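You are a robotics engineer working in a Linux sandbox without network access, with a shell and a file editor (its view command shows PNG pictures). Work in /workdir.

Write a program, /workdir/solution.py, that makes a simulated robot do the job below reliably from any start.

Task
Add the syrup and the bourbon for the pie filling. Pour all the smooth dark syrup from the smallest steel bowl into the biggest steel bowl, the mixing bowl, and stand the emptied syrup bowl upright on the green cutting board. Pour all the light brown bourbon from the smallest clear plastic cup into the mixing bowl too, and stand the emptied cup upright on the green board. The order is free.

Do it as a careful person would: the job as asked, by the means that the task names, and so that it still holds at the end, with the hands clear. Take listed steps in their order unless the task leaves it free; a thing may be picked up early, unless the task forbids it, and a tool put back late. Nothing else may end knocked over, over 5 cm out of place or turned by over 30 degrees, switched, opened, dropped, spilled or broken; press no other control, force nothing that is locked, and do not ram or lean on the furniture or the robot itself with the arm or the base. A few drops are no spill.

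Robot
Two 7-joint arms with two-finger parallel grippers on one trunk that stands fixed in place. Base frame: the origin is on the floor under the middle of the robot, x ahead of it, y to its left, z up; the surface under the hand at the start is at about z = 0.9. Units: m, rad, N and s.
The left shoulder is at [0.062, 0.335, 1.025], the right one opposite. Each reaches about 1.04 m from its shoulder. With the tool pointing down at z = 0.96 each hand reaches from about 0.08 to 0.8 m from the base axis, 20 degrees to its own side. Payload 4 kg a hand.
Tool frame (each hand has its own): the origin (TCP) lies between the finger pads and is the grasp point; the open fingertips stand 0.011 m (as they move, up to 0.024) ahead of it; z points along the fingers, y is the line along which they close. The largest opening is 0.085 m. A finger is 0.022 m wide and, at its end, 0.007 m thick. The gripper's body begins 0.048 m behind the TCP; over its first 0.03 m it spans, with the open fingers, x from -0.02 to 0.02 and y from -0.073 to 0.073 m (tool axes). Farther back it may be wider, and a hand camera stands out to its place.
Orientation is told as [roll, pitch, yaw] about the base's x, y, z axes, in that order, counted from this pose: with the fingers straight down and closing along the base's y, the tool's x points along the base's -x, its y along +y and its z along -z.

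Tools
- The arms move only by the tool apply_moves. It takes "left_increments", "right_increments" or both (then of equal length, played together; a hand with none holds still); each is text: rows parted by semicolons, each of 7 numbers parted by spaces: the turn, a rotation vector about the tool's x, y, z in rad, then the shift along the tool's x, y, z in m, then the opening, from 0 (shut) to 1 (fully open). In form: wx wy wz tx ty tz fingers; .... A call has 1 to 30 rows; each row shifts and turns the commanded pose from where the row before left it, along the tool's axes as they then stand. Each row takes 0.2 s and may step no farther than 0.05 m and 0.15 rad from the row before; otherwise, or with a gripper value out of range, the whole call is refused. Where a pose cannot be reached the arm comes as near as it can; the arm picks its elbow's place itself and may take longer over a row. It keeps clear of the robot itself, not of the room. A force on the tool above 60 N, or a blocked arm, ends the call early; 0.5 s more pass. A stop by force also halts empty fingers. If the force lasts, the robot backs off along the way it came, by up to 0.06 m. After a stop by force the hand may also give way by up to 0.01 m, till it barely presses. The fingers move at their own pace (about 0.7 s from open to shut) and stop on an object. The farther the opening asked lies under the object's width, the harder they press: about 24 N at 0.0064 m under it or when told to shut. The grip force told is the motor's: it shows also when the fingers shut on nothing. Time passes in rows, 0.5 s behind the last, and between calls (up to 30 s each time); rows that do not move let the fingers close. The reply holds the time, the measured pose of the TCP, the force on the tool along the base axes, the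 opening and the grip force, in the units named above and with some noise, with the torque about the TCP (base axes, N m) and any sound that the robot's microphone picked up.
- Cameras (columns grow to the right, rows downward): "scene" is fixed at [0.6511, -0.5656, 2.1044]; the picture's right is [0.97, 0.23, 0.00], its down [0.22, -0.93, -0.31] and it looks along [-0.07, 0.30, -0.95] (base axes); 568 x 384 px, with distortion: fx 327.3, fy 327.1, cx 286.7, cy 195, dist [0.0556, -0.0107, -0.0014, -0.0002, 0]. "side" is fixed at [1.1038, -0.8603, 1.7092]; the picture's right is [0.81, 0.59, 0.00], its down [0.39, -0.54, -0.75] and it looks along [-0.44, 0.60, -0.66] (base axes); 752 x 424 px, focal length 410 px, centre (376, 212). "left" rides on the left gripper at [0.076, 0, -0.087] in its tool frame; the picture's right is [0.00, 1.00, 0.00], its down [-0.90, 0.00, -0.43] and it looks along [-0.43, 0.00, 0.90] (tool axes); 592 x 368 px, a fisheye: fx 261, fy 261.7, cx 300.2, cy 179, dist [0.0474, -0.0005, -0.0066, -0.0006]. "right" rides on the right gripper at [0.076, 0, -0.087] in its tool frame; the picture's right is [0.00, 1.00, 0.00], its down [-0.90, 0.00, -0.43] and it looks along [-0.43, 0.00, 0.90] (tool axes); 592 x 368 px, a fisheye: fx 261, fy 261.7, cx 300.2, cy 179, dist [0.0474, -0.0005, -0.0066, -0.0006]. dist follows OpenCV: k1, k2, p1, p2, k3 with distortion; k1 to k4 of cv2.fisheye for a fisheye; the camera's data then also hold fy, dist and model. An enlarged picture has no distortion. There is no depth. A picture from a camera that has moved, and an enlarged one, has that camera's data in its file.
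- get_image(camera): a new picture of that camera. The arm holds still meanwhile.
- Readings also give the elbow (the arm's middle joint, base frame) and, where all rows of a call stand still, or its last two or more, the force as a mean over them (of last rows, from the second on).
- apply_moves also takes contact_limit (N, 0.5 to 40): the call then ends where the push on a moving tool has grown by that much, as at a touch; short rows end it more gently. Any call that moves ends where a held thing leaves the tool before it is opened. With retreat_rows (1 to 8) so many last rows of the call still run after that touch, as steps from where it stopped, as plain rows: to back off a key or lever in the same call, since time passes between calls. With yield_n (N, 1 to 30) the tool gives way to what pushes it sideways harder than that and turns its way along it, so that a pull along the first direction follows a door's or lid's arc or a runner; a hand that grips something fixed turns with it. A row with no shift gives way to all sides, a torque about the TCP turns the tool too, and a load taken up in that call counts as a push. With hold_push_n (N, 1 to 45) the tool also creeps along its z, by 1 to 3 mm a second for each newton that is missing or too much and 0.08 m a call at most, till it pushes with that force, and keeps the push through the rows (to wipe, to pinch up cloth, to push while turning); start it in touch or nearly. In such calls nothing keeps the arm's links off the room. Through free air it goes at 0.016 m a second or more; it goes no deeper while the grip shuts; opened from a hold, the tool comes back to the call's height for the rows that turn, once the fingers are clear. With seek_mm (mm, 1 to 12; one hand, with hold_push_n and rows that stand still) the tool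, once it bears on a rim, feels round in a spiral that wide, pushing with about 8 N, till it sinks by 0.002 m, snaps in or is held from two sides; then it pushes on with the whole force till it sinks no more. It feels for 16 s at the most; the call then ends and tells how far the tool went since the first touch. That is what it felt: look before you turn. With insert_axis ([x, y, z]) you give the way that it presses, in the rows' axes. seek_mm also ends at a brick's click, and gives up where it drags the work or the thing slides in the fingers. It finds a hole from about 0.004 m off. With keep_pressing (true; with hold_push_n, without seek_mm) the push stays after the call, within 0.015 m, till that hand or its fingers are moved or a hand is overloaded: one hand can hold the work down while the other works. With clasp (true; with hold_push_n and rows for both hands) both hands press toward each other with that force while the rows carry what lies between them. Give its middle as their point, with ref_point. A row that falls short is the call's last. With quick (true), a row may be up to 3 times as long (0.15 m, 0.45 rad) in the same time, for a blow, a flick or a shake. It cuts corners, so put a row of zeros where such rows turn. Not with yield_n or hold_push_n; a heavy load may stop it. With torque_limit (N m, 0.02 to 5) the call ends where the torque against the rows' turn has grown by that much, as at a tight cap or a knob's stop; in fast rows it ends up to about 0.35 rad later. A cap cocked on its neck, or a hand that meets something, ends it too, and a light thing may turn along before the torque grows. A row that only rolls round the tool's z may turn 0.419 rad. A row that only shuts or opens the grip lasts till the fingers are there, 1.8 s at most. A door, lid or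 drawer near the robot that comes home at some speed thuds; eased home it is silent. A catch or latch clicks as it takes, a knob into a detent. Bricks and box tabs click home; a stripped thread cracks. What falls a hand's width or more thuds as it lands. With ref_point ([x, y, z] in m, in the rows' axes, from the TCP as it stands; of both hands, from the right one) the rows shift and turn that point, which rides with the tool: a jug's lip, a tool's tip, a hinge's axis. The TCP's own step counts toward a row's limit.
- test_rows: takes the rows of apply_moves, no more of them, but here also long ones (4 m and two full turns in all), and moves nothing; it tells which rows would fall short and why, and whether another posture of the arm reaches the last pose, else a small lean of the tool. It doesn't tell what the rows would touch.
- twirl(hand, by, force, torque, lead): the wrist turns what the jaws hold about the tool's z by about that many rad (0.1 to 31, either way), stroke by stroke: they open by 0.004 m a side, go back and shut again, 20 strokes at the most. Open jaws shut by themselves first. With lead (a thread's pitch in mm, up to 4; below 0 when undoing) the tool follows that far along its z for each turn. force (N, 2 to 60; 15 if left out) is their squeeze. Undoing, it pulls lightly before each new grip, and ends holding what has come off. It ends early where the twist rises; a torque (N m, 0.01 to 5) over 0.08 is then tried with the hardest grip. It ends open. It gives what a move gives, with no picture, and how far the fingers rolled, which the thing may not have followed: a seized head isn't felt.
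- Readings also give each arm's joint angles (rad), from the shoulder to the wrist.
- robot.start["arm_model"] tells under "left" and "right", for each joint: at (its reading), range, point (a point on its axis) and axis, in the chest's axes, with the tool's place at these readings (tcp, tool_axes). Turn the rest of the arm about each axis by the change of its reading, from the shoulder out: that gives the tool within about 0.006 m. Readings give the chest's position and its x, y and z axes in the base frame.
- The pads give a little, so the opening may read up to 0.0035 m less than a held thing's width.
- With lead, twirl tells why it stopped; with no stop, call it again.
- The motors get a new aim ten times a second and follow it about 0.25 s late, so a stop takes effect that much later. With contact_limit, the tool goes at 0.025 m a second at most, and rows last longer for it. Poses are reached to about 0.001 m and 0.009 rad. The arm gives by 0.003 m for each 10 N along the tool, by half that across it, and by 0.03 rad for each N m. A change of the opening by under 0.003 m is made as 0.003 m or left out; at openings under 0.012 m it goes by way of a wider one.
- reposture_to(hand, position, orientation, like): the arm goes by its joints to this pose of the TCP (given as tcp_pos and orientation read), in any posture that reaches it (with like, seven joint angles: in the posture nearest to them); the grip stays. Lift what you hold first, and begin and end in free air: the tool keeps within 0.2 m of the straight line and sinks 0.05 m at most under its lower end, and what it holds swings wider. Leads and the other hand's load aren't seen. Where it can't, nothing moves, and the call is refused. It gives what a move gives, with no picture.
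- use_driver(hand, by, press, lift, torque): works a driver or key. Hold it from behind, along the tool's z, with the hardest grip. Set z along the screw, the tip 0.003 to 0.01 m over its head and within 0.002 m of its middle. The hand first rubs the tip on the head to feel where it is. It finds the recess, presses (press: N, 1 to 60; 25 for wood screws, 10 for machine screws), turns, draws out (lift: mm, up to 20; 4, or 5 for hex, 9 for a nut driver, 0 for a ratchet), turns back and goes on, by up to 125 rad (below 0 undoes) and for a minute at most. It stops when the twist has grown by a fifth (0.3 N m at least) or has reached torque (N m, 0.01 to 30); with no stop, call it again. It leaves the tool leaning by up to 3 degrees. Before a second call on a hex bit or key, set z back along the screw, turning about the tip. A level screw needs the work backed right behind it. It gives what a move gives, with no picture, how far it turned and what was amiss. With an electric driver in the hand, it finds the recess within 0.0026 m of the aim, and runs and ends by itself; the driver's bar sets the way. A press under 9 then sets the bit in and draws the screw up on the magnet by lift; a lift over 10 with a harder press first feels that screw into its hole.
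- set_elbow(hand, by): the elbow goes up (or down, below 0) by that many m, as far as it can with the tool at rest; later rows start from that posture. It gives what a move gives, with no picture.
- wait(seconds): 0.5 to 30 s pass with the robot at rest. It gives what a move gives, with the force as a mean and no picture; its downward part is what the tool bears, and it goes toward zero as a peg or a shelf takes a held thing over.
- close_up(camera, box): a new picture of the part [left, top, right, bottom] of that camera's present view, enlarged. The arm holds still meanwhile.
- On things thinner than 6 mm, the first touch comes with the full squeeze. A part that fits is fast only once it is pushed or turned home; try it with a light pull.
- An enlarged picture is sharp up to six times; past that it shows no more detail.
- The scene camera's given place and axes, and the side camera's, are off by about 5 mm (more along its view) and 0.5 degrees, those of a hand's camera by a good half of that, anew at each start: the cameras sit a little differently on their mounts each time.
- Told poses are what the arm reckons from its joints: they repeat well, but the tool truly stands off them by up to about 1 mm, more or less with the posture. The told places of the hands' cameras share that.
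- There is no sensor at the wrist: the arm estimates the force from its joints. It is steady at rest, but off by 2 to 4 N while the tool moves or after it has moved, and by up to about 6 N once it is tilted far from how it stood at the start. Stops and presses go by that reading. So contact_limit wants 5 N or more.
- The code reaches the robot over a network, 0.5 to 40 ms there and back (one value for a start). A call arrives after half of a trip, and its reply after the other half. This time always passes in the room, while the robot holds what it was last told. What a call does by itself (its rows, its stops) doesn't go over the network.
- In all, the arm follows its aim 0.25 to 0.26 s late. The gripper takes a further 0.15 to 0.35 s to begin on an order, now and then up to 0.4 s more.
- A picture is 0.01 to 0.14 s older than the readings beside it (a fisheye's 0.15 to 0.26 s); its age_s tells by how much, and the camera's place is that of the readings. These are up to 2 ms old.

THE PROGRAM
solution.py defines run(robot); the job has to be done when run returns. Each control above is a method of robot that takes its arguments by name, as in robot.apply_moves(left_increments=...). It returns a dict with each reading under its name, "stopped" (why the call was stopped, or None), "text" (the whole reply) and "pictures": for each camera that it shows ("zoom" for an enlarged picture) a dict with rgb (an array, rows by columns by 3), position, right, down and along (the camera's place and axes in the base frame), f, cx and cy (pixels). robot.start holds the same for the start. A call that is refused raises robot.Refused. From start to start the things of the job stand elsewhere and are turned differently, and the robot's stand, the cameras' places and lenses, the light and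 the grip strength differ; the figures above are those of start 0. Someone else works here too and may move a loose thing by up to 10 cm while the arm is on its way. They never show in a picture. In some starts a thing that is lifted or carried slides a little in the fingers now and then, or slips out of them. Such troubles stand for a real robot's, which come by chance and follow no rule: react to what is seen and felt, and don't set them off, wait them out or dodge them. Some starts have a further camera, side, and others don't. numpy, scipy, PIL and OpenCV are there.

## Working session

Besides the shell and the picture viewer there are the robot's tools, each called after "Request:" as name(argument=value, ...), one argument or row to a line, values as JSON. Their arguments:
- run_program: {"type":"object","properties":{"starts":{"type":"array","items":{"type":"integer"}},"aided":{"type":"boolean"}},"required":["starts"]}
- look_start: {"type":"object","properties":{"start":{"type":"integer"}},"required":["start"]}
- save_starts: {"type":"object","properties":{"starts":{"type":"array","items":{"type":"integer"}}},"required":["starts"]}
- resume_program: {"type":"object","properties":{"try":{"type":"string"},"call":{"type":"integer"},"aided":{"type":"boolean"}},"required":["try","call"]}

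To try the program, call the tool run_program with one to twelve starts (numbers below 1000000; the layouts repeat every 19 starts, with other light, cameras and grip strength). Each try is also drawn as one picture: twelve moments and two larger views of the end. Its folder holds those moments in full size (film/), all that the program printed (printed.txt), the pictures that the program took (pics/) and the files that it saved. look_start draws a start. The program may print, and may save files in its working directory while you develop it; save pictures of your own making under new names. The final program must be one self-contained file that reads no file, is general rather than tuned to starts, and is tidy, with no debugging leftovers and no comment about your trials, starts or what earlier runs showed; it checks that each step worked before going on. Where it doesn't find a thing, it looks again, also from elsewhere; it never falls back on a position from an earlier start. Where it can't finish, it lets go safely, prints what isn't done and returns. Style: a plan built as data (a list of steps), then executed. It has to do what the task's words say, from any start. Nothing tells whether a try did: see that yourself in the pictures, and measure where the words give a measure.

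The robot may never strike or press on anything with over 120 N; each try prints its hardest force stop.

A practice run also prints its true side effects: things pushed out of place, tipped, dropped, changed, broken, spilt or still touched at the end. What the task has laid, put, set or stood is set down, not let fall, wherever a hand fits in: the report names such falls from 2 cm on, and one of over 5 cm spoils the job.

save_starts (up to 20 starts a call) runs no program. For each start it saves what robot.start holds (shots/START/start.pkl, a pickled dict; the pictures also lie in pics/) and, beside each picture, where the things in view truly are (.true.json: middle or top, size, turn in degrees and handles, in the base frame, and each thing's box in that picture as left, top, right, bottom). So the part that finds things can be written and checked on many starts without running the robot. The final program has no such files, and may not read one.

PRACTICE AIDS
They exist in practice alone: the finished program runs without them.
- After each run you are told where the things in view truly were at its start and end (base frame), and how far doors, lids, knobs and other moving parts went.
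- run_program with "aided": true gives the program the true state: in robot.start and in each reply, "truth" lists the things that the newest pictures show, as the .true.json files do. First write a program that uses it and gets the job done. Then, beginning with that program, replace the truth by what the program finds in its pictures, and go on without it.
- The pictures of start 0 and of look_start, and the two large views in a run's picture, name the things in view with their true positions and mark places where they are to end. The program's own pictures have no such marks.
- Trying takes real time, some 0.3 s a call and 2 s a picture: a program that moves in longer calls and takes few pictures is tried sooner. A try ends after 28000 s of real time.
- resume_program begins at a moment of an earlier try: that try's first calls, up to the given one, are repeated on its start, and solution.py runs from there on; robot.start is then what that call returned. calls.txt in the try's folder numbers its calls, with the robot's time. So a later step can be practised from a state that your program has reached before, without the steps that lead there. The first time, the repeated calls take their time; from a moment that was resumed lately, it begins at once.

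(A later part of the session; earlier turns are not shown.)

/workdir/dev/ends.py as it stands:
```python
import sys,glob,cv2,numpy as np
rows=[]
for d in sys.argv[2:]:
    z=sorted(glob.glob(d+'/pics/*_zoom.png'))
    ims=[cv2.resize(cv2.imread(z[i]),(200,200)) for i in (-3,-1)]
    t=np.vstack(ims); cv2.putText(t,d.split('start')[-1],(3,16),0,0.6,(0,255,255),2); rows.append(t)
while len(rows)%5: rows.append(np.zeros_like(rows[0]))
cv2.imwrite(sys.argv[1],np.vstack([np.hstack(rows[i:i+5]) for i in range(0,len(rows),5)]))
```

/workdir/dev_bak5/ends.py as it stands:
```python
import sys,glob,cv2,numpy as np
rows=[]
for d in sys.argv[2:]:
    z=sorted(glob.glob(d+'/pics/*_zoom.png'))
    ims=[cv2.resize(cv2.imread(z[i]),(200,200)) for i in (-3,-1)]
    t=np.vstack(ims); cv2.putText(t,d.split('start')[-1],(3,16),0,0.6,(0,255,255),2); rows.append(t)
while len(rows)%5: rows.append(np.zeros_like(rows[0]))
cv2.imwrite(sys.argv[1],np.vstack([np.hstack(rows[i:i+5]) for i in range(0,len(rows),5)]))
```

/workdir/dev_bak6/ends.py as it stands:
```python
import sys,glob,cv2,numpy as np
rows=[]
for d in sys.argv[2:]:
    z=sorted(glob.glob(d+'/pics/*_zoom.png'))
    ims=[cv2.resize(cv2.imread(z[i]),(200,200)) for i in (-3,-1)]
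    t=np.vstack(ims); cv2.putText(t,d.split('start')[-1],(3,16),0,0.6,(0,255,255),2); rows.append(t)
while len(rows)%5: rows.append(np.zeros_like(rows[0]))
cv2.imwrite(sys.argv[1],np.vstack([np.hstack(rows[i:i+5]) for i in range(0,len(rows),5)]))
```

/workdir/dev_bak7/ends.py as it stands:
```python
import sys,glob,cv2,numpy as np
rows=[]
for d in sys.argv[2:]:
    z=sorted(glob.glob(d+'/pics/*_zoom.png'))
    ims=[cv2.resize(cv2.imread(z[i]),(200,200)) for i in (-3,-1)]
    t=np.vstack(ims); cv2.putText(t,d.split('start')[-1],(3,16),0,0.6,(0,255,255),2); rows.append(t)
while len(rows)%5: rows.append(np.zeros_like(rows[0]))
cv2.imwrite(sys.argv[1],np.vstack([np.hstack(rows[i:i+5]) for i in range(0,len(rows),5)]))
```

Request:
run_program(
  starts=[5009,5010,5011,5012,5013,5014,5015,5016,5017,5018,5019,5020],
)

```text
start 5009: the program ran to its end; ended at 216 s after 117 calls; force stops 0; side effects: none; picture: runs/039_start5009/film.png
truly, at the start (base frame, m): syrup bowl middle [0.834, 0.28, 0.924], turned -33.0 degrees; mixing bowl middle [0.525, -0.198, 0.969], turned 90.0 degrees; green cutting board top [0.467, -0.364, 0.914], turned 90.0 degrees; portion cup middle [0.997, -0.172, 0.923], turned -143.0 degrees; egg bowl middle [0.408, 0.02, 0.929], turned 90.0 degrees; egg yolk middle [0.397, 0.041, 0.909]; egg yolk middle [0.432, 0.02, 0.909]; egg yolk middle [0.396, 0.0, 0.909]; sugar cup middle [0.56, 0.052, 0.938], turned 90.0 degrees; pecan bowl middle [0.52, 0.245, 0.926], turned 90.0 degrees; cutting board middle [0.467, -0.364, 0.908], turned 92.0 degrees; side towel middle [0.275, 0.351, 0.919], its own corners [[0.189, 0.233, 0.932], [0.226, 0.248, 0.925], [0.308, 0.246, 0.932], [0.302, 0.242, 0.927]], 15% lying open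; balloon whisk middle [0.479, -0.483, 0.942], turned -2.0 degrees; non-slip mat middle [0.514, -0.335, 0.901], turned 91.0 degrees
truly, at the end (base frame, m): syrup bowl middle [0.288, -0.138, 0.939], turned -140.0 degrees; mixing bowl middle [0.525, -0.198, 0.969], turned 90.0 degrees; portion cup middle [0.312, -0.294, 0.938], turned -70.0 degrees; rubber spatula middle [0.472, -0.599, 0.92], turned 2.0 degrees; balloon whisk middle [0.479, -0.483, 0.942], turned -2.0 degrees; pastry shell middle [0.517, -0.887, 0.927], turned 90.0 degrees; tart dish middle [0.517, -0.887, 0.922], turned 90.0 degrees; sheet pan middle [0.517, -0.905, 0.913], turned 87.0 degrees
The job is done.

start 5010: the program ran to its end; ended at 218 s after 120 calls; force stops 0; side effects: none; picture: runs/039_start5010/film.png
truly, at the start (base frame, m): syrup bowl middle [0.874, 0.175, 0.924], turned 141.0 degrees; mixing bowl middle [0.525, -0.298, 0.969], turned 90.0 degrees; green cutting board top [0.467, -0.464, 0.914], turned 90.0 degrees; portion cup middle [0.855, -0.253, 0.923], turned 20.0 degrees; chocolate chip bowl middle [0.438, 0.304, 0.929], turned 90.0 degrees; side towel middle [0.275, 0.251, 0.919], its own corners [[0.189, 0.133, 0.932], [0.227, 0.148, 0.925], [0.308, 0.146, 0.932], [0.302, 0.142, 0.927]], 15% lying open; pecan bowl middle [0.52, 0.145, 0.926], turned 90.0 degrees; egg bowl middle [0.408, -0.08, 0.929], turned 90.0 degrees; egg yolk middle [0.396, -0.1, 0.909]; egg yolk middle [0.397, -0.059, 0.909]; egg yolk middle [0.432, -0.08, 0.909]
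truly, at the end (base frame, m): syrup bowl middle [0.316, -0.446, 0.939], turned 55.0 degrees; mixing bowl middle [0.525, -0.298, 0.969], turned 90.0 degrees; green cutting board top [0.467, -0.464, 0.914], turned 90.0 degrees; portion cup middle [0.448, -0.493, 0.938], turned 36.0 degrees; balloon whisk middle [0.479, -0.583, 0.942], turned -2.0 degrees; rubber spatula middle [0.472, -0.699, 0.92], turned 2.0 degrees
The job is done.

start 5011: the program ran to its end; ended at 212 s after 117 calls; force stops 0; side effects: none; picture: runs/039_start5011/film.png
truly, at the start (base frame, m): syrup bowl middle [0.881, 0.215, 0.924], turned 115.0 degrees; mixing bowl middle [0.475, -0.248, 0.969], turned 90.0 degrees; green cutting board top [0.417, -0.414, 0.914], turned 90.0 degrees; portion cup middle [0.853, 0.047, 0.923], turned 22.0 degrees; egg bowl middle [0.358, -0.03, 0.929], turned 90.0 degrees; egg yolk middle [0.346, -0.05, 0.909]; egg yolk middle [0.382, -0.03, 0.909]; egg yolk middle [0.347, -0.009, 0.909]; chocolate chip bowl middle [0.388, 0.354, 0.929], turned 90.0 degrees; sugar cup middle [0.51, 0.002, 0.938], turned 90.0 degrees; cutting board middle [0.417, -0.414, 0.908], turned 92.0 degrees; side towel middle [0.225, 0.301, 0.919], its own corners [[0.139, 0.183, 0.932], [0.176, 0.198, 0.925], [0.258, 0.196, 0.932], [0.252, 0.192, 0.927]], 15% lying open; non-slip mat middle [0.464, -0.385, 0.901], turned 91.0 degrees
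truly, at the end (base frame, m): syrup bowl middle [0.237, -0.217, 0.939], turned -13.0 degrees; mixing bowl middle [0.475, -0.248, 0.969], turned 90.0 degrees; green cutting board top [0.417, -0.414, 0.914], turned 90.0 degrees; portion cup middle [0.258, -0.44, 0.938], turned -36.0 degrees; rubber spatula middle [0.422, -0.649, 0.92], turned 2.0 degrees; balloon whisk middle [0.429, -0.533, 0.942], turned -2.0 degrees; pastry shell middle [0.467, -0.937, 0.927], turned 90.0 degrees; tart dish middle [0.467, -0.937, 0.922], turned 90.0 degrees; sheet pan middle [0.467, -0.955, 0.913], turned 87.0 degrees
The job is done.

start 5012: the program ran to its end; ended at 214 s after 117 calls; force stops 0; side effects: none; picture: runs/039_start5012/film.png
truly, at the start (base frame, m): syrup bowl middle [0.834, 0.293, 0.924], turned 102.0 degrees; mixing bowl middle [0.475, -0.298, 0.969], turned 90.0 degrees; green cutting board top [0.417, -0.464, 0.914], turned 90.0 degrees; portion cup middle [0.899, -0.206, 0.923], turned 147.0 degrees; chocolate chip bowl middle [0.388, 0.304, 0.929], turned 90.0 degrees; side towel middle [0.225, 0.251, 0.919], its own corners [[0.139, 0.133, 0.932], [0.177, 0.148, 0.925], [0.258, 0.146, 0.932], [0.252, 0.141, 0.927]], 15% lying open; pecan bowl middle [0.47, 0.145, 0.926], turned 90.0 degrees; egg bowl middle [0.358, -0.08, 0.929], turned 90.0 degrees; egg yolk middle [0.346, -0.1, 0.909]; egg yolk middle [0.382, -0.08, 0.909]; egg yolk middle [0.347, -0.059, 0.909]; sugar cup middle [0.51, -0.048, 0.938], turned 90.0 degrees; butter cup middle [0.613, 0.013, 0.938], turned 90.0 degrees; cutting board middle [0.417, -0.464, 0.908], turned 92.0 degrees
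truly, at the end (base frame, m): syrup bowl middle [0.241, -0.238, 0.939], turned -29.0 degrees; mixing bowl middle [0.475, -0.298, 0.969], turned 90.0 degrees; green cutting board top [0.417, -0.464, 0.914], turned 90.0 degrees; portion cup middle [0.252, -0.486, 0.938], turned 24.0 degrees; balloon whisk middle [0.429, -0.583, 0.942], turned -2.0 degrees; rubber spatula middle [0.422, -0.699, 0.92], turned 2.0 degrees; pastry shell middle [0.467, -0.987, 0.927], turned 90.0 degrees; tart dish middle [0.467, -0.987, 0.922], turned 90.0 degrees
The job is done.

start 5013: the program ran to its end; ended at 210 s after 116 calls; force stops 0; side effects: none; picture: runs/039_start5013/film.png
truly, at the start (base frame, m): syrup bowl middle [0.801, 0.197, 0.924], turned 47.0 degrees; mixing bowl middle [0.575, -0.298, 0.969], turned 90.0 degrees; green cutting board top [0.517, -0.464, 0.914], turned 90.0 degrees; portion cup middle [0.98, -0.231, 0.923], turned -37.0 degrees; side towel middle [0.325, 0.251, 0.919], its own corners [[0.239, 0.133, 0.932], [0.277, 0.148, 0.925], [0.358, 0.146, 0.932], [0.352, 0.142, 0.927]], 15% lying open; chocolate chip bowl middle [0.488, 0.304, 0.929], turned 90.0 degrees; pecan bowl middle [0.57, 0.145, 0.926], turned 90.0 degrees; egg bowl middle [0.458, -0.08, 0.929], turned 90.0 degrees; egg yolk middle [0.446, -0.1, 0.909]; egg yolk middle [0.447, -0.059, 0.909]; egg yolk middle [0.482, -0.08, 0.909]
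truly, at the end (base frame, m): syrup bowl middle [0.385, -0.465, 0.939], turned 36.0 degrees; mixing bowl middle [0.575, -0.298, 0.969], turned 90.0 degrees; green cutting board top [0.517, -0.464, 0.914], turned 90.0 degrees; portion cup middle [0.352, -0.25, 0.938], turned -87.0 degrees; balloon whisk middle [0.529, -0.583, 0.942], turned -2.0 degrees; rubber spatula middle [0.522, -0.699, 0.92], turned 2.0 degrees
The job is done.

start 5014: the program ran to its end; ended at 216 s after 117 calls; force stops 0; side effects: none; picture: runs/039_start5014/film.png
truly, at the start (base frame, m): syrup bowl middle [0.83, 0.231, 0.924], turned 25.0 degrees; mixing bowl middle [0.475, -0.298, 0.969], turned 90.0 degrees; green cutting board top [0.417, -0.464, 0.914], turned 90.0 degrees; portion cup middle [0.932, -0.086, 0.923], turned 176.0 degrees; chocolate chip bowl middle [0.388, 0.304, 0.929], turned 90.0 degrees; side towel middle [0.225, 0.251, 0.919], its own corners [[0.139, 0.133, 0.932], [0.177, 0.148, 0.925], [0.258, 0.146, 0.932], [0.252, 0.141, 0.927]], 15% lying open; pecan bowl middle [0.47, 0.145, 0.926], turned 90.0 degrees; egg bowl middle [0.358, -0.08, 0.929], turned 90.0 degrees; egg yolk middle [0.346, -0.1, 0.909]; egg yolk middle [0.382, -0.08, 0.909]; egg yolk middle [0.347, -0.059, 0.909]; sugar cup middle [0.51, -0.048, 0.938], turned 90.0 degrees; butter cup middle [0.613, 0.013, 0.938], turned 90.0 degrees
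truly, at the end (base frame, m): syrup bowl middle [0.242, -0.244, 0.939], turned -99.0 degrees; mixing bowl middle [0.475, -0.298, 0.969], turned 90.0 degrees; green cutting board top [0.417, -0.464, 0.914], turned 90.0 degrees; portion cup middle [0.296, -0.428, 0.938], turned -148.0 degrees; balloon whisk middle [0.429, -0.583, 0.942], turned -2.0 degrees; rubber spatula middle [0.422, -0.699, 0.92], turned 2.0 degrees; pastry shell middle [0.467, -0.987, 0.927], turned 90.0 degrees; tart dish middle [0.467, -0.987, 0.922], turned 90.0 degrees
The job is done.

start 5015: the program ran to its end; ended at 214 s after 119 calls; force stops 0; side effects: none; picture: runs/039_start5015/film.png
truly, at the start (base frame, m): syrup bowl middle [0.91, 0.201, 0.924], turned 87.0 degrees; mixing bowl middle [0.525, -0.248, 0.969], turned 90.0 degrees; green cutting board top [0.467, -0.414, 0.914], turned 90.0 degrees; portion cup middle [0.869, -0.336, 0.923], turned -116.0 degrees; chocolate chip bowl middle [0.438, 0.354, 0.929], turned 90.0 degrees; pecan bowl middle [0.52, 0.195, 0.926], turned 90.0 degrees; side towel middle [0.275, 0.301, 0.919], its own corners [[0.189, 0.183, 0.932], [0.227, 0.198, 0.925], [0.308, 0.196, 0.932], [0.302, 0.191, 0.927]], 15% lying open; butter cup middle [0.663, 0.063, 0.938], turned 90.0 degrees; sugar cup middle [0.56, 0.002, 0.938], turned 90.0 degrees; egg bowl middle [0.408, -0.03, 0.929], turned 90.0 degrees; egg yolk middle [0.396, -0.05, 0.909]; egg yolk middle [0.432, -0.03, 0.909]; egg yolk middle [0.397, -0.009, 0.909]; cutting board middle [0.467, -0.414, 0.908], turned 92.0 degrees
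truly, at the end (base frame, m): syrup bowl middle [0.294, -0.324, 0.939], turned -17.0 degrees; mixing bowl middle [0.525, -0.248, 0.969], turned 90.0 degrees; green cutting board top [0.467, -0.414, 0.914], turned 90.0 degrees; portion cup middle [0.291, -0.456, 0.938], turned -42.0 degrees; balloon whisk middle [0.479, -0.533, 0.942], turned -2.0 degrees; rubber spatula middle [0.472, -0.649, 0.92], turned 2.0 degrees; pastry shell middle [0.517, -0.937, 0.927], turned 90.0 degrees; tart dish middle [0.517, -0.937, 0.922], turned 90.0 degrees
The job is done.

start 5016: the program ran to its end; ended at 207 s after 115 calls; force stops 0; side effects: none; picture: runs/039_start5016/film.png
truly, at the start (base frame, m): syrup bowl middle [0.793, 0.238, 0.924], turned -93.0 degrees; mixing bowl middle [0.525, -0.248, 0.969], turned 90.0 degrees; green cutting board top [0.467, -0.414, 0.914], turned 90.0 degrees; portion cup middle [0.855, 0.101, 0.923], turned 119.0 degrees; egg bowl middle [0.408, -0.03, 0.929], turned 90.0 degrees; egg yolk middle [0.396, -0.05, 0.909]; egg yolk middle [0.432, -0.03, 0.909]; egg yolk middle [0.397, -0.009, 0.909]; chocolate chip bowl middle [0.438, 0.354, 0.929], turned 90.0 degrees; sugar cup middle [0.56, 0.002, 0.938], turned 90.0 degrees; side towel middle [0.275, 0.301, 0.919], its own corners [[0.189, 0.183, 0.932], [0.227, 0.198, 0.925], [0.308, 0.196, 0.932], [0.302, 0.191, 0.927]], 15% lying open
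truly, at the end (base frame, m): syrup bowl middle [0.339, -0.413, 0.939], turned -152.0 degrees; mixing bowl middle [0.525, -0.248, 0.969], turned 90.0 degrees; green cutting board top [0.467, -0.414, 0.914], turned 90.0 degrees; portion cup middle [0.308, -0.209, 0.938], turned 93.0 degrees; balloon whisk middle [0.479, -0.533, 0.942], turned -2.0 degrees; rubber spatula middle [0.472, -0.649, 0.92], turned 2.0 degrees; pastry shell middle [0.517, -0.937, 0.927], turned 90.0 degrees; tart dish middle [0.517, -0.937, 0.922], turned 90.0 degrees
The job is done.

start 5017: the program ran to its end; ended at 211 s after 118 calls; force stops 0; side effects: none; picture: runs/039_start5017/film.png
truly, at the start (base frame, m): syrup bowl middle [0.895, 0.205, 0.924], turned 171.0 degrees; mixing bowl middle [0.525, -0.248, 0.969], turned 90.0 degrees; green cutting board top [0.467, -0.414, 0.914], turned 90.0 degrees; portion cup middle [0.816, 0.02, 0.923], turned 134.0 degrees; egg bowl middle [0.408, -0.03, 0.929], turned 90.0 degrees; egg yolk middle [0.396, -0.05, 0.909]; chocolate chip bowl middle [0.438, 0.354, 0.929], turned 90.0 degrees; egg yolk middle [0.432, -0.03, 0.909]; egg yolk middle [0.397, -0.009, 0.909]; side towel middle [0.275, 0.301, 0.919], its own corners [[0.189, 0.183, 0.932], [0.227, 0.198, 0.925], [0.308, 0.196, 0.932], [0.302, 0.192, 0.927]], 15% lying open; cutting board middle [0.467, -0.414, 0.908], turned 92.0 degrees
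truly, at the end (base frame, m): syrup bowl middle [0.327, -0.411, 0.939], turned 78.0 degrees; mixing bowl middle [0.525, -0.248, 0.969], turned 90.0 degrees; green cutting board top [0.467, -0.414, 0.914], turned 90.0 degrees; portion cup middle [0.3, -0.203, 0.938], turned 76.0 degrees; balloon whisk middle [0.479, -0.533, 0.942], turned -2.0 degrees; rubber spatula middle [0.472, -0.649, 0.92], turned 2.0 degrees; pastry shell middle [0.517, -0.937, 0.927], turned 90.0 degrees; tart dish middle [0.517, -0.937, 0.922], turned 90.0 degrees
The job is done.

start 5018: the program ran to its end; ended at 223 s after 115 calls; force stops 0; side effects: none; picture: runs/039_start5018/film.png
truly, at the start (base frame, m): syrup bowl middle [0.746, 0.35, 0.924], turned 180.0 degrees; mixing bowl middle [0.475, -0.248, 0.969], turned 90.0 degrees; green cutting board top [0.417, -0.414, 0.914], turned 90.0 degrees; portion cup middle [0.869, 0.031, 0.923], turned -50.0 degrees; egg bowl middle [0.358, -0.03, 0.929], turned 90.0 degrees; pecan bowl middle [0.47, 0.195, 0.926], turned 90.0 degrees; egg yolk middle [0.346, -0.05, 0.909]; egg yolk middle [0.382, -0.03, 0.909]; egg yolk middle [0.347, -0.009, 0.909]; sugar cup middle [0.51, 0.002, 0.938], turned 90.0 degrees; side towel middle [0.225, 0.301, 0.919], its own corners [[0.139, 0.183, 0.932], [0.177, 0.198, 0.925], [0.258, 0.196, 0.932], [0.252, 0.191, 0.927]], 15% lying open; chocolate chip bowl middle [0.388, 0.354, 0.929], turned 90.0 degrees; butter cup middle [0.613, 0.063, 0.938], turned 90.0 degrees; cutting board middle [0.417, -0.414, 0.908], turned 92.0 degrees; non-slip mat middle [0.464, -0.385, 0.901], turned 91.0 degrees
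truly, at the end (base frame, m): syrup bowl middle [0.24, -0.195, 0.939], turned 53.0 degrees; mixing bowl middle [0.475, -0.248, 0.969], turned 90.0 degrees; green cutting board top [0.417, -0.414, 0.914], turned 90.0 degrees; portion cup middle [0.256, -0.449, 0.938], turned -120.0 degrees; rubber spatula middle [0.422, -0.649, 0.92], turned 2.0 degrees; balloon whisk middle [0.429, -0.533, 0.942], turned -2.0 degrees; pastry shell middle [0.467, -0.937, 0.927], turned 90.0 degrees; tart dish middle [0.467, -0.937, 0.922], turned 90.0 degrees; sheet pan middle [0.467, -0.955, 0.913], turned 87.0 degrees
The job is done.

start 5019: the program ran to its end; ended at 212 s after 119 calls; force stops 0; side effects: none; picture: runs/039_start5019/film.png
truly, at the start (base frame, m): syrup bowl middle [0.738, 0.374, 0.924], turned -17.0 degrees; mixing bowl middle [0.525, -0.248, 0.969], turned 90.0 degrees; green cutting board top [0.467, -0.414, 0.914], turned 90.0 degrees; portion cup middle [0.796, 0.032, 0.923], turned 29.0 degrees; egg bowl middle [0.408, -0.03, 0.929], turned 90.0 degrees; egg yolk middle [0.396, -0.05, 0.909]; egg yolk middle [0.432, -0.03, 0.909]; egg yolk middle [0.397, -0.009, 0.909]; side towel middle [0.275, 0.301, 0.919], its own corners [[0.189, 0.183, 0.932], [0.226, 0.198, 0.925], [0.308, 0.196, 0.932], [0.302, 0.192, 0.927]], 15% lying open; pecan bowl middle [0.52, 0.195, 0.926], turned 90.0 degrees; chocolate chip bowl middle [0.438, 0.354, 0.929], turned 90.0 degrees; sugar cup middle [0.56, 0.002, 0.938], turned 90.0 degrees
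truly, at the end (base frame, m): syrup bowl middle [0.328, -0.418, 0.939], turned -118.0 degrees; mixing bowl middle [0.525, -0.248, 0.969], turned 90.0 degrees; green cutting board top [0.467, -0.414, 0.914], turned 90.0 degrees; portion cup middle [0.295, -0.194, 0.938], turned -44.0 degrees; balloon whisk middle [0.479, -0.533, 0.942], turned -2.0 degrees; rubber spatula middle [0.472, -0.649, 0.92], turned 2.0 degrees; pastry shell middle [0.517, -0.937, 0.927], turned 90.0 degrees; tart dish middle [0.517, -0.937, 0.922], turned 90.0 degrees
The job is done.

start 5020: the program ran to its end; ended at 215 s after 116 calls; force stops 0; side effects: none; picture: runs/039_start5020/film.png
truly, at the start (base frame, m): syrup bowl middle [0.796, 0.112, 0.924], turned -47.0 degrees; mixing bowl middle [0.475, -0.298, 0.969], turned 90.0 degrees; green cutting board top [0.417, -0.464, 0.914], turned 90.0 degrees; portion cup middle [0.931, -0.287, 0.923], turned 63.0 degrees; chocolate chip bowl middle [0.388, 0.304, 0.929], turned 90.0 degrees; side towel middle [0.225, 0.251, 0.919], its own corners [[0.139, 0.133, 0.932], [0.176, 0.148, 0.925], [0.258, 0.146, 0.932], [0.252, 0.142, 0.927]], 15% lying open; pecan bowl middle [0.47, 0.145, 0.926], turned 90.0 degrees; egg bowl middle [0.358, -0.08, 0.929], turned 90.0 degrees; egg yolk middle [0.346, -0.1, 0.909]; egg yolk middle [0.382, -0.08, 0.909]; egg yolk middle [0.347, -0.059, 0.909]; cutting board middle [0.417, -0.464, 0.908], turned 92.0 degrees; butter cup middle [0.613, 0.013, 0.938], turned 90.0 degrees
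truly, at the end (base frame, m): syrup bowl middle [0.24, -0.24, 0.939], turned -113.0 degrees; mixing bowl middle [0.475, -0.298, 0.969], turned 90.0 degrees; green cutting board top [0.417, -0.464, 0.914], turned 90.0 degrees; portion cup middle [0.256, -0.452, 0.938], turned 110.0 degrees; balloon whisk middle [0.429, -0.583, 0.942], turned -2.0 degrees; rubber spatula middle [0.422, -0.699, 0.92], turned 2.0 degrees; pastry shell middle [0.467, -0.987, 0.927], turned 90.0 degrees; tart dish middle [0.467, -0.987, 0.922], turned 90.0 degrees
The job is done.
```

Request:
run_program(
  starts=[5021,5022,5023,5024,5025,5026,5027,5028,5029,5030,5031,5032],
)

```text
start 5021: the program ran to its end; ended at 215 s after 117 calls; force stops 0; side effects: none; picture: runs/040_start5021/film.png
truly, at the start (base frame, m): syrup bowl middle [0.846, 0.273, 0.924], turned -83.0 degrees; mixing bowl middle [0.525, -0.198, 0.969], turned 90.0 degrees; green cutting board top [0.467, -0.364, 0.914], turned 90.0 degrees; portion cup middle [0.916, -0.227, 0.923], turned -36.0 degrees; chocolate chip bowl middle [0.438, 0.404, 0.929], turned 90.0 degrees; side towel middle [0.275, 0.351, 0.919], its own corners [[0.189, 0.233, 0.932], [0.227, 0.248, 0.925], [0.308, 0.246, 0.932], [0.302, 0.241, 0.927]], 15% lying open; pecan bowl middle [0.52, 0.245, 0.926], turned 90.0 degrees; egg yolk middle [0.397, 0.041, 0.909]; egg bowl middle [0.408, 0.02, 0.929], turned 90.0 degrees; egg yolk middle [0.432, 0.02, 0.909]; sugar cup middle [0.56, 0.052, 0.938], turned 90.0 degrees; egg yolk middle [0.396, 0.0, 0.909]; butter cup middle [0.663, 0.113, 0.938], turned 90.0 degrees; cutting board middle [0.467, -0.364, 0.908], turned 92.0 degrees; non-slip mat middle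 [0.514, -0.335, 0.901], turned 91.0 degrees; balloon whisk middle [0.479, -0.483, 0.942], turned -2.0 degrees
truly, at the end (base frame, m): syrup bowl middle [0.301, -0.304, 0.939], turned -165.0 degrees; mixing bowl middle [0.525, -0.198, 0.969], turned 90.0 degrees; portion cup middle [0.47, -0.409, 0.938], turned -39.0 degrees; rubber spatula middle [0.472, -0.599, 0.92], turned 2.0 degrees; balloon whisk middle [0.479, -0.483, 0.942], turned -2.0 degrees; pastry shell middle [0.517, -0.887, 0.927], turned 90.0 degrees; tart dish middle [0.517, -0.887, 0.922], turned 90.0 degrees; sheet pan middle [0.517, -0.905, 0.913], turned 87.0 degrees
The job is done.

start 5022: the program ran to its end; ended at 209 s after 115 calls; force stops 0; side effects: none; picture: runs/040_start5022/film.png
truly, at the start (base frame, m): syrup bowl middle [0.816, 0.346, 0.924], turned -89.0 degrees; mixing bowl middle [0.525, -0.198, 0.969], turned 90.0 degrees; green cutting board top [0.467, -0.364, 0.914], turned 90.0 degrees; portion cup middle [0.926, 0.146, 0.923], turned 155.0 degrees; egg bowl middle [0.408, 0.02, 0.929], turned 90.0 degrees; egg yolk middle [0.397, 0.041, 0.909]; egg yolk middle [0.396, 0.0, 0.909]; egg yolk middle [0.432, 0.02, 0.909]; pecan bowl middle [0.52, 0.245, 0.926], turned 90.0 degrees; sugar cup middle [0.56, 0.052, 0.938], turned 90.0 degrees; side towel middle [0.275, 0.351, 0.919], its own corners [[0.189, 0.233, 0.932], [0.227, 0.248, 0.925], [0.308, 0.246, 0.932], [0.302, 0.241, 0.927]], 15% lying open; cutting board middle [0.467, -0.364, 0.908], turned 92.0 degrees; chocolate chip bowl middle [0.438, 0.404, 0.929], turned 90.0 degrees; non-slip mat middle [0.514, -0.335, 0.901], turned 91.0 degrees
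truly, at the end (base frame, m): syrup bowl middle [0.319, -0.353, 0.939], turned 175.0 degrees; mixing bowl middle [0.525, -0.198, 0.969], turned 90.0 degrees; green cutting board top [0.467, -0.364, 0.914], turned 90.0 degrees; portion cup middle [0.303, -0.172, 0.938], turned 102.0 degrees; rubber spatula middle [0.472, -0.599, 0.92], turned 2.0 degrees; balloon whisk middle [0.479, -0.483, 0.942], turned -2.0 degrees; pastry shell middle [0.517, -0.887, 0.927], turned 90.0 degrees; tart dish middle [0.517, -0.887, 0.922], turned 90.0 degrees; sheet pan middle [0.517, -0.905, 0.913], turned 87.0 degrees
The job is done.

start 5023: the program ran to its end; ended at 208 s after 118 calls; force stops 0; side effects: none; picture: runs/040_start5023/film.png
truly, at the start (base frame, m): syrup bowl middle [0.935, 0.241, 0.924], turned 119.0 degrees; mixing bowl middle [0.525, -0.248, 0.969], turned 90.0 degrees; green cutting board top [0.467, -0.414, 0.914], turned 90.0 degrees; portion cup middle [0.783, -0.246, 0.923], turned -20.0 degrees; chocolate chip bowl middle [0.438, 0.354, 0.929], turned 90.0 degrees; side towel middle [0.275, 0.301, 0.919], its own corners [[0.189, 0.183, 0.932], [0.227, 0.198, 0.925], [0.308, 0.196, 0.932], [0.302, 0.191, 0.927]], 15% lying open; pecan bowl middle [0.52, 0.195, 0.926], turned 90.0 degrees; egg yolk middle [0.397, -0.009, 0.909]; egg bowl middle [0.408, -0.03, 0.929], turned 90.0 degrees; egg yolk middle [0.396, -0.05, 0.909]; sugar cup middle [0.56, 0.002, 0.938], turned 90.0 degrees; egg yolk middle [0.432, -0.03, 0.909]; cutting board middle [0.467, -0.414, 0.908], turned 92.0 degrees; butter cup middle [0.663, 0.063, 0.938], turned 90.0 degrees
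truly, at the end (base frame, m): syrup bowl middle [0.333, -0.412, 0.939], turned 24.0 degrees; mixing bowl middle [0.525, -0.248, 0.969], turned 90.0 degrees; green cutting board top [0.467, -0.414, 0.914], turned 90.0 degrees; portion cup middle [0.301, -0.206, 0.938], turned -33.0 degrees; balloon whisk middle [0.479, -0.533, 0.942], turned -2.0 degrees; rubber spatula middle [0.472, -0.649, 0.92], turned 2.0 degrees; pastry shell middle [0.517, -0.937, 0.927], turned 90.0 degrees; tart dish middle [0.517, -0.937, 0.922], turned 90.0 degrees
The job is done.

start 5024: the program ran to its end; ended at 214 s after 115 calls; force stops 0; side effects: none; picture: runs/040_start5024/film.png
truly, at the start (base frame, m): syrup bowl middle [0.808, 0.216, 0.924], turned -104.0 degrees; mixing bowl middle [0.525, -0.298, 0.969], turned 90.0 degrees; green cutting board top [0.467, -0.464, 0.914], turned 90.0 degrees; portion cup middle [0.783, -0.082, 0.923], turned -60.0 degrees; chocolate chip bowl middle [0.438, 0.304, 0.929], turned 90.0 degrees; pecan bowl middle [0.52, 0.145, 0.926], turned 90.0 degrees; side towel middle [0.275, 0.251, 0.919], its own corners [[0.189, 0.133, 0.932], [0.227, 0.148, 0.925], [0.308, 0.146, 0.932], [0.302, 0.141, 0.927]], 15% lying open; egg bowl middle [0.408, -0.08, 0.929], turned 90.0 degrees; egg yolk middle [0.396, -0.1, 0.909]; egg yolk middle [0.397, -0.059, 0.909]; egg yolk middle [0.432, -0.08, 0.909]; butter cup middle [0.663, 0.013, 0.938], turned 90.0 degrees; sugar cup middle [0.56, -0.048, 0.938], turned 90.0 degrees
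truly, at the end (base frame, m): syrup bowl middle [0.283, -0.243, 0.939], turned 140.0 degrees; mixing bowl middle [0.525, -0.298, 0.969], turned 90.0 degrees; green cutting board top [0.467, -0.464, 0.914], turned 90.0 degrees; portion cup middle [0.307, -0.392, 0.938], turned -52.0 degrees; balloon whisk middle [0.479, -0.583, 0.942], turned -2.0 degrees; rubber spatula middle [0.472, -0.699, 0.92], turned 2.0 degrees
The job is done.

start 5025: the program ran to its end; ended at 224 s after 116 calls; force stops 0; side effects: none; picture: runs/040_start5025/film.png
truly, at the start (base frame, m): syrup bowl middle [0.717, 0.318, 0.924], turned -36.0 degrees; mixing bowl middle [0.475, -0.298, 0.969], turned 90.0 degrees; green cutting board top [0.417, -0.464, 0.914], turned 90.0 degrees; portion cup middle [0.785, -0.081, 0.923], turned 12.0 degrees; chocolate chip bowl middle [0.388, 0.304, 0.929], turned 90.0 degrees; side towel middle [0.225, 0.251, 0.919], its own corners [[0.139, 0.133, 0.932], [0.177, 0.148, 0.925], [0.258, 0.146, 0.932], [0.252, 0.141, 0.927]], 15% lying open; pecan bowl middle [0.47, 0.145, 0.926], turned 90.0 degrees; egg bowl middle [0.358, -0.08, 0.929], turned 90.0 degrees; egg yolk middle [0.346, -0.1, 0.909]; egg yolk middle [0.382, -0.08, 0.909]; egg yolk middle [0.347, -0.059, 0.909]; cutting board middle [0.417, -0.464, 0.908], turned 92.0 degrees; butter cup middle [0.613, 0.013, 0.938], turned 90.0 degrees
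truly, at the end (base frame, m): syrup bowl middle [0.239, -0.255, 0.939], turned -157.0 degrees; mixing bowl middle [0.475, -0.298, 0.969], turned 90.0 degrees; green cutting board top [0.417, -0.464, 0.914], turned 90.0 degrees; portion cup middle [0.258, -0.459, 0.938], turned 2.0 degrees; balloon whisk middle [0.429, -0.583, 0.942], turned -2.0 degrees; rubber spatula middle [0.422, -0.699, 0.92], turned 2.0 degrees; pastry shell middle [0.467, -0.987, 0.927], turned 90.0 degrees; tart dish middle [0.467, -0.987, 0.922], turned 90.0 degrees
The job is done.

start 5026: the program ran to its end; ended at 206 s after 116 calls; force stops 0; side effects: none; picture: runs/040_start5026/film.png
truly, at the start (base frame, m): syrup bowl middle [0.756, 0.299, 0.924], turned 135.0 degrees; mixing bowl middle [0.525, -0.248, 0.969], turned 90.0 degrees; green cutting board top [0.467, -0.414, 0.914], turned 90.0 degrees; portion cup middle [0.957, -0.044, 0.923], turned -10.0 degrees; chocolate chip bowl middle [0.438, 0.354, 0.929], turned 90.0 degrees; side towel middle [0.275, 0.301, 0.919], its own corners [[0.189, 0.183, 0.932], [0.226, 0.198, 0.925], [0.308, 0.196, 0.932], [0.302, 0.192, 0.927]], 15% lying open; pecan bowl middle [0.52, 0.195, 0.926], turned 90.0 degrees; egg yolk middle [0.397, -0.009, 0.909]; egg bowl middle [0.408, -0.03, 0.929], turned 90.0 degrees; egg yolk middle [0.396, -0.05, 0.909]; sugar cup middle [0.56, 0.002, 0.938], turned 90.0 degrees; egg yolk middle [0.432, -0.03, 0.909]; cutting board middle [0.467, -0.414, 0.908], turned 92.0 degrees; butter cup middle [0.663, 0.063, 0.938], turned 90.0 degrees
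truly, at the end (base frame, m): syrup bowl middle [0.292, -0.195, 0.939], turned 43.0 degrees; mixing bowl middle [0.525, -0.248, 0.969], turned 90.0 degrees; green cutting board top [0.467, -0.414, 0.914], turned 90.0 degrees; portion cup middle [0.304, -0.443, 0.938], turned -126.0 degrees; balloon whisk middle [0.479, -0.533, 0.942], turned -2.0 degrees; rubber spatula middle [0.472, -0.649, 0.92], turned 2.0 degrees; pastry shell middle [0.517, -0.937, 0.927], turned 90.0 degrees; tart dish middle [0.517, -0.937, 0.922], turned 90.0 degrees
The job is done.

start 5027: the program ran to its end; ended at 216 s after 117 calls; force stops 0; side effects: none; picture: runs/040_start5027/film.png
truly, at the start (base frame, m): syrup bowl middle [0.738, 0.265, 0.924], turned -73.0 degrees; mixing bowl middle [0.525, -0.298, 0.969], turned 90.0 degrees; green cutting board top [0.467, -0.464, 0.914], turned 90.0 degrees; portion cup middle [0.939, -0.098, 0.923], turned -48.0 degrees; chocolate chip bowl middle [0.438, 0.304, 0.929], turned 90.0 degrees; side towel middle [0.275, 0.251, 0.919], its own corners [[0.189, 0.133, 0.932], [0.226, 0.148, 0.925], [0.308, 0.146, 0.932], [0.302, 0.142, 0.927]], 15% lying open; pecan bowl middle [0.52, 0.145, 0.926], turned 90.0 degrees; egg bowl middle [0.408, -0.08, 0.929], turned 90.0 degrees; egg yolk middle [0.396, -0.1, 0.909]; egg yolk middle [0.397, -0.059, 0.909]; egg yolk middle [0.432, -0.08, 0.909]; sugar cup middle [0.56, -0.048, 0.938], turned 90.0 degrees
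truly, at the end (base frame, m): syrup bowl middle [0.29, -0.24, 0.939], turned 177.0 degrees; mixing bowl middle [0.525, -0.298, 0.969], turned 90.0 degrees; green cutting board top [0.467, -0.464, 0.914], turned 90.0 degrees; portion cup middle [0.3, -0.488, 0.938], turned -155.0 degrees; balloon whisk middle [0.479, -0.583, 0.942], turned -2.0 degrees; rubber spatula middle [0.472, -0.699, 0.92], turned 2.0 degrees
The job is done.

start 5028: the program ran to its end; ended at 217 s after 115 calls; force stops 0; side effects: none; picture: runs/040_start5028/film.png
truly, at the start (base frame, m): syrup bowl middle [0.834, 0.28, 0.924], turned -33.0 degrees; mixing bowl middle [0.525, -0.198, 0.969], turned 90.0 degrees; green cutting board top [0.467, -0.364, 0.914], turned 90.0 degrees; portion cup middle [0.997, -0.172, 0.923], turned -143.0 degrees; egg bowl middle [0.408, 0.02, 0.929], turned 90.0 degrees; egg yolk middle [0.397, 0.041, 0.909]; egg yolk middle [0.432, 0.02, 0.909]; egg yolk middle [0.396, 0.0, 0.909]; pecan bowl middle [0.52, 0.245, 0.926], turned 90.0 degrees; sugar cup middle [0.56, 0.052, 0.938], turned 90.0 degrees; side towel middle [0.275, 0.351, 0.919], its own corners [[0.189, 0.233, 0.932], [0.227, 0.248, 0.925], [0.308, 0.246, 0.932], [0.302, 0.241, 0.927]], 15% lying open; cutting board middle [0.467, -0.364, 0.908], turned 92.0 degrees; non-slip mat middle [0.514, -0.335, 0.901], turned 91.0 degrees
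truly, at the end (base frame, m): syrup bowl middle [0.282, -0.15, 0.939], turned -147.0 degrees; mixing bowl middle [0.525, -0.198, 0.969], turned 90.0 degrees; green cutting board top [0.467, -0.364, 0.914], turned 90.0 degrees; portion cup middle [0.31, -0.294, 0.938], turned -66.0 degrees; rubber spatula middle [0.472, -0.599, 0.92], turned 2.0 degrees; balloon whisk middle [0.479, -0.483, 0.942], turned -2.0 degrees; pastry shell middle [0.517, -0.887, 0.927], turned 90.0 degrees; tart dish middle [0.517, -0.887, 0.922], turned 90.0 degrees; sheet pan middle [0.517, -0.905, 0.913], turned 87.0 degrees
The job is done.

start 5029: the program ran to its end; ended at 216 s after 118 calls; force stops 0; side effects: none; picture: runs/040_start5029/film.png
truly, at the start (base frame, m): syrup bowl middle [0.874, 0.175, 0.924], turned 141.0 degrees; mixing bowl middle [0.525, -0.298, 0.969], turned 90.0 degrees; green cutting board top [0.467, -0.464, 0.914], turned 90.0 degrees; portion cup middle [0.855, -0.253, 0.923], turned 20.0 degrees; chocolate chip bowl middle [0.438, 0.304, 0.929], turned 90.0 degrees; pecan bowl middle [0.52, 0.145, 0.926], turned 90.0 degrees; side towel middle [0.275, 0.251, 0.919], its own corners [[0.189, 0.133, 0.932], [0.227, 0.148, 0.925], [0.308, 0.146, 0.932], [0.302, 0.141, 0.927]], 15% lying open; egg bowl middle [0.408, -0.08, 0.929], turned 90.0 degrees; egg yolk middle [0.396, -0.1, 0.909]; egg yolk middle [0.397, -0.059, 0.909]; egg yolk middle [0.432, -0.08, 0.909]; butter cup middle [0.663, 0.013, 0.938], turned 90.0 degrees; sugar cup middle [0.56, -0.048, 0.938], turned 90.0 degrees
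truly, at the end (base frame, m): syrup bowl middle [0.289, -0.238, 0.939], turned 23.0 degrees; mixing bowl middle [0.525, -0.298, 0.969], turned 90.0 degrees; green cutting board top [0.467, -0.464, 0.914], turned 90.0 degrees; portion cup middle [0.334, -0.407, 0.938], turned 59.0 degrees; balloon whisk middle [0.479, -0.583, 0.942], turned -2.0 degrees; rubber spatula middle [0.472, -0.699, 0.92], turned 2.0 degrees
The job is done.

start 5030: the program ran to its end; ended at 211 s after 116 calls; force stops 0; side effects: none; picture: runs/040_start5030/film.png
truly, at the start (base frame, m): syrup bowl middle [0.881, 0.215, 0.924], turned 115.0 degrees; mixing bowl middle [0.475, -0.248, 0.969], turned 90.0 degrees; green cutting board top [0.417, -0.414, 0.914], turned 90.0 degrees; portion cup middle [0.853, 0.047, 0.923], turned 22.0 degrees; chocolate chip bowl middle [0.388, 0.354, 0.929], turned 90.0 degrees; side towel middle [0.225, 0.301, 0.919], its own corners [[0.139, 0.183, 0.932], [0.176, 0.198, 0.925], [0.258, 0.196, 0.932], [0.252, 0.192, 0.927]], 15% lying open; pecan bowl middle [0.47, 0.195, 0.926], turned 90.0 degrees; egg bowl middle [0.358, -0.03, 0.929], turned 90.0 degrees; egg yolk middle [0.346, -0.05, 0.909]; egg yolk middle [0.382, -0.03, 0.909]; egg yolk middle [0.347, -0.009, 0.909]; sugar cup middle [0.51, 0.002, 0.938], turned 90.0 degrees; butter cup middle [0.613, 0.063, 0.938], turned 90.0 degrees; cutting board middle [0.417, -0.414, 0.908], turned 92.0 degrees; non-slip mat middle [0.464, -0.385, 0.901], turned 91.0 degrees
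truly, at the end (base frame, m): syrup bowl middle [0.244, -0.193, 0.939], turned -7.0 degrees; mixing bowl middle [0.475, -0.248, 0.969], turned 90.0 degrees; green cutting board top [0.417, -0.414, 0.914], turned 90.0 degrees; portion cup middle [0.256, -0.439, 0.938], turned -48.0 degrees; rubber spatula middle [0.422, -0.649, 0.92], turned 2.0 degrees; balloon whisk middle [0.429, -0.533, 0.942], turned -2.0 degrees; pastry shell middle [0.467, -0.937, 0.927], turned 90.0 degrees; tart dish middle [0.467, -0.937, 0.922], turned 90.0 degrees; sheet pan middle [0.467, -0.955, 0.913], turned 87.0 degrees
The job is done.

start 5031: the program ran to its end; ended at 216 s after 117 calls; force stops 0; side effects: none; picture: runs/040_start5031/film.png
truly, at the start (base frame, m): syrup bowl middle [0.834, 0.293, 0.924], turned 102.0 degrees; mixing bowl middle [0.475, -0.298, 0.969], turned 90.0 degrees; green cutting board top [0.417, -0.464, 0.914], turned 90.0 degrees; portion cup middle [0.899, -0.206, 0.923], turned 147.0 degrees; chocolate chip bowl middle [0.388, 0.304, 0.929], turned 90.0 degrees; side towel middle [0.225, 0.251, 0.919], its own corners [[0.139, 0.133, 0.932], [0.176, 0.148, 0.925], [0.258, 0.146, 0.932], [0.252, 0.142, 0.927]], 15% lying open; pecan bowl middle [0.47, 0.145, 0.926], turned 90.0 degrees; egg bowl middle [0.358, -0.08, 0.929], turned 90.0 degrees; egg yolk middle [0.346, -0.1, 0.909]; egg yolk middle [0.382, -0.08, 0.909]; egg yolk middle [0.347, -0.059, 0.909]; sugar cup middle [0.51, -0.048, 0.938], turned 90.0 degrees; butter cup middle [0.613, 0.013, 0.938], turned 90.0 degrees
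truly, at the end (base frame, m): syrup bowl middle [0.243, -0.239, 0.939], turned -28.0 degrees; mixing bowl middle [0.475, -0.298, 0.969], turned 90.0 degrees; green cutting board top [0.417, -0.464, 0.914], turned 90.0 degrees; portion cup middle [0.356, -0.488, 0.938], turned -175.0 degrees; balloon whisk middle [0.429, -0.583, 0.942], turned -2.0 degrees; rubber spatula middle [0.422, -0.699, 0.92], turned 2.0 degrees; pastry shell middle [0.467, -0.987, 0.927], turned 90.0 degrees; tart dish middle [0.467, -0.987, 0.922], turned 90.0 degrees
The job is done.

start 5032: the program ran to its end; ended at 253 s after 140 calls; force stops 0; side effects: none; picture: runs/040_start5032/film.png
truly, at the start (base frame, m): syrup bowl middle [0.801, 0.197, 0.924], turned 47.0 degrees; mixing bowl middle [0.575, -0.298, 0.969], turned 90.0 degrees; green cutting board top [0.517, -0.464, 0.914], turned 90.0 degrees; portion cup middle [0.98, -0.231, 0.923], turned -37.0 degrees; side towel middle [0.325, 0.251, 0.919], its own corners [[0.239, 0.133, 0.932], [0.276, 0.148, 0.925], [0.358, 0.146, 0.932], [0.352, 0.142, 0.927]], 15% lying open; chocolate chip bowl middle [0.488, 0.304, 0.929], turned 90.0 degrees; pecan bowl middle [0.57, 0.145, 0.926], turned 90.0 degrees; egg bowl middle [0.458, -0.08, 0.929], turned 90.0 degrees; egg yolk middle [0.446, -0.1, 0.909]; egg yolk middle [0.447, -0.059, 0.909]; egg yolk middle [0.482, -0.08, 0.909]
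truly, at the end (base frame, m): syrup bowl middle [0.351, -0.402, 0.939], turned 6.0 degrees; mixing bowl middle [0.575, -0.298, 0.969], turned 90.0 degrees; green cutting board top [0.517, -0.464, 0.914], turned 90.0 degrees; portion cup middle [0.351, -0.243, 0.938], turned -84.0 degrees; balloon whisk middle [0.529, -0.583, 0.942], turned -2.0 degrees; rubber spatula middle [0.522, -0.699, 0.92], turned 2.0 degrees
Trouble in the step 'pick up the syrup bowl': the syrup bowl is no longer where it was.
The job is done.
```

```bash
cd /workdir && cmp solution.py /tmp/solution_v5.py && echo same && python dev/ends.py /tmp/ends39.png runs/039_start* && python dev/ends.py /tmp/ends40.png runs/040_start* && ls runs/040_start5032 && cat runs/040_start5032/printed.txt && wc -l solution.py
```

```text
same
calls.txt
film
film.png
pics
printed.txt
solution.py
Trouble in the step 'pick up the syrup bowl': the syrup bowl is no longer where it was.
The job is done.
1451 solution.py
```

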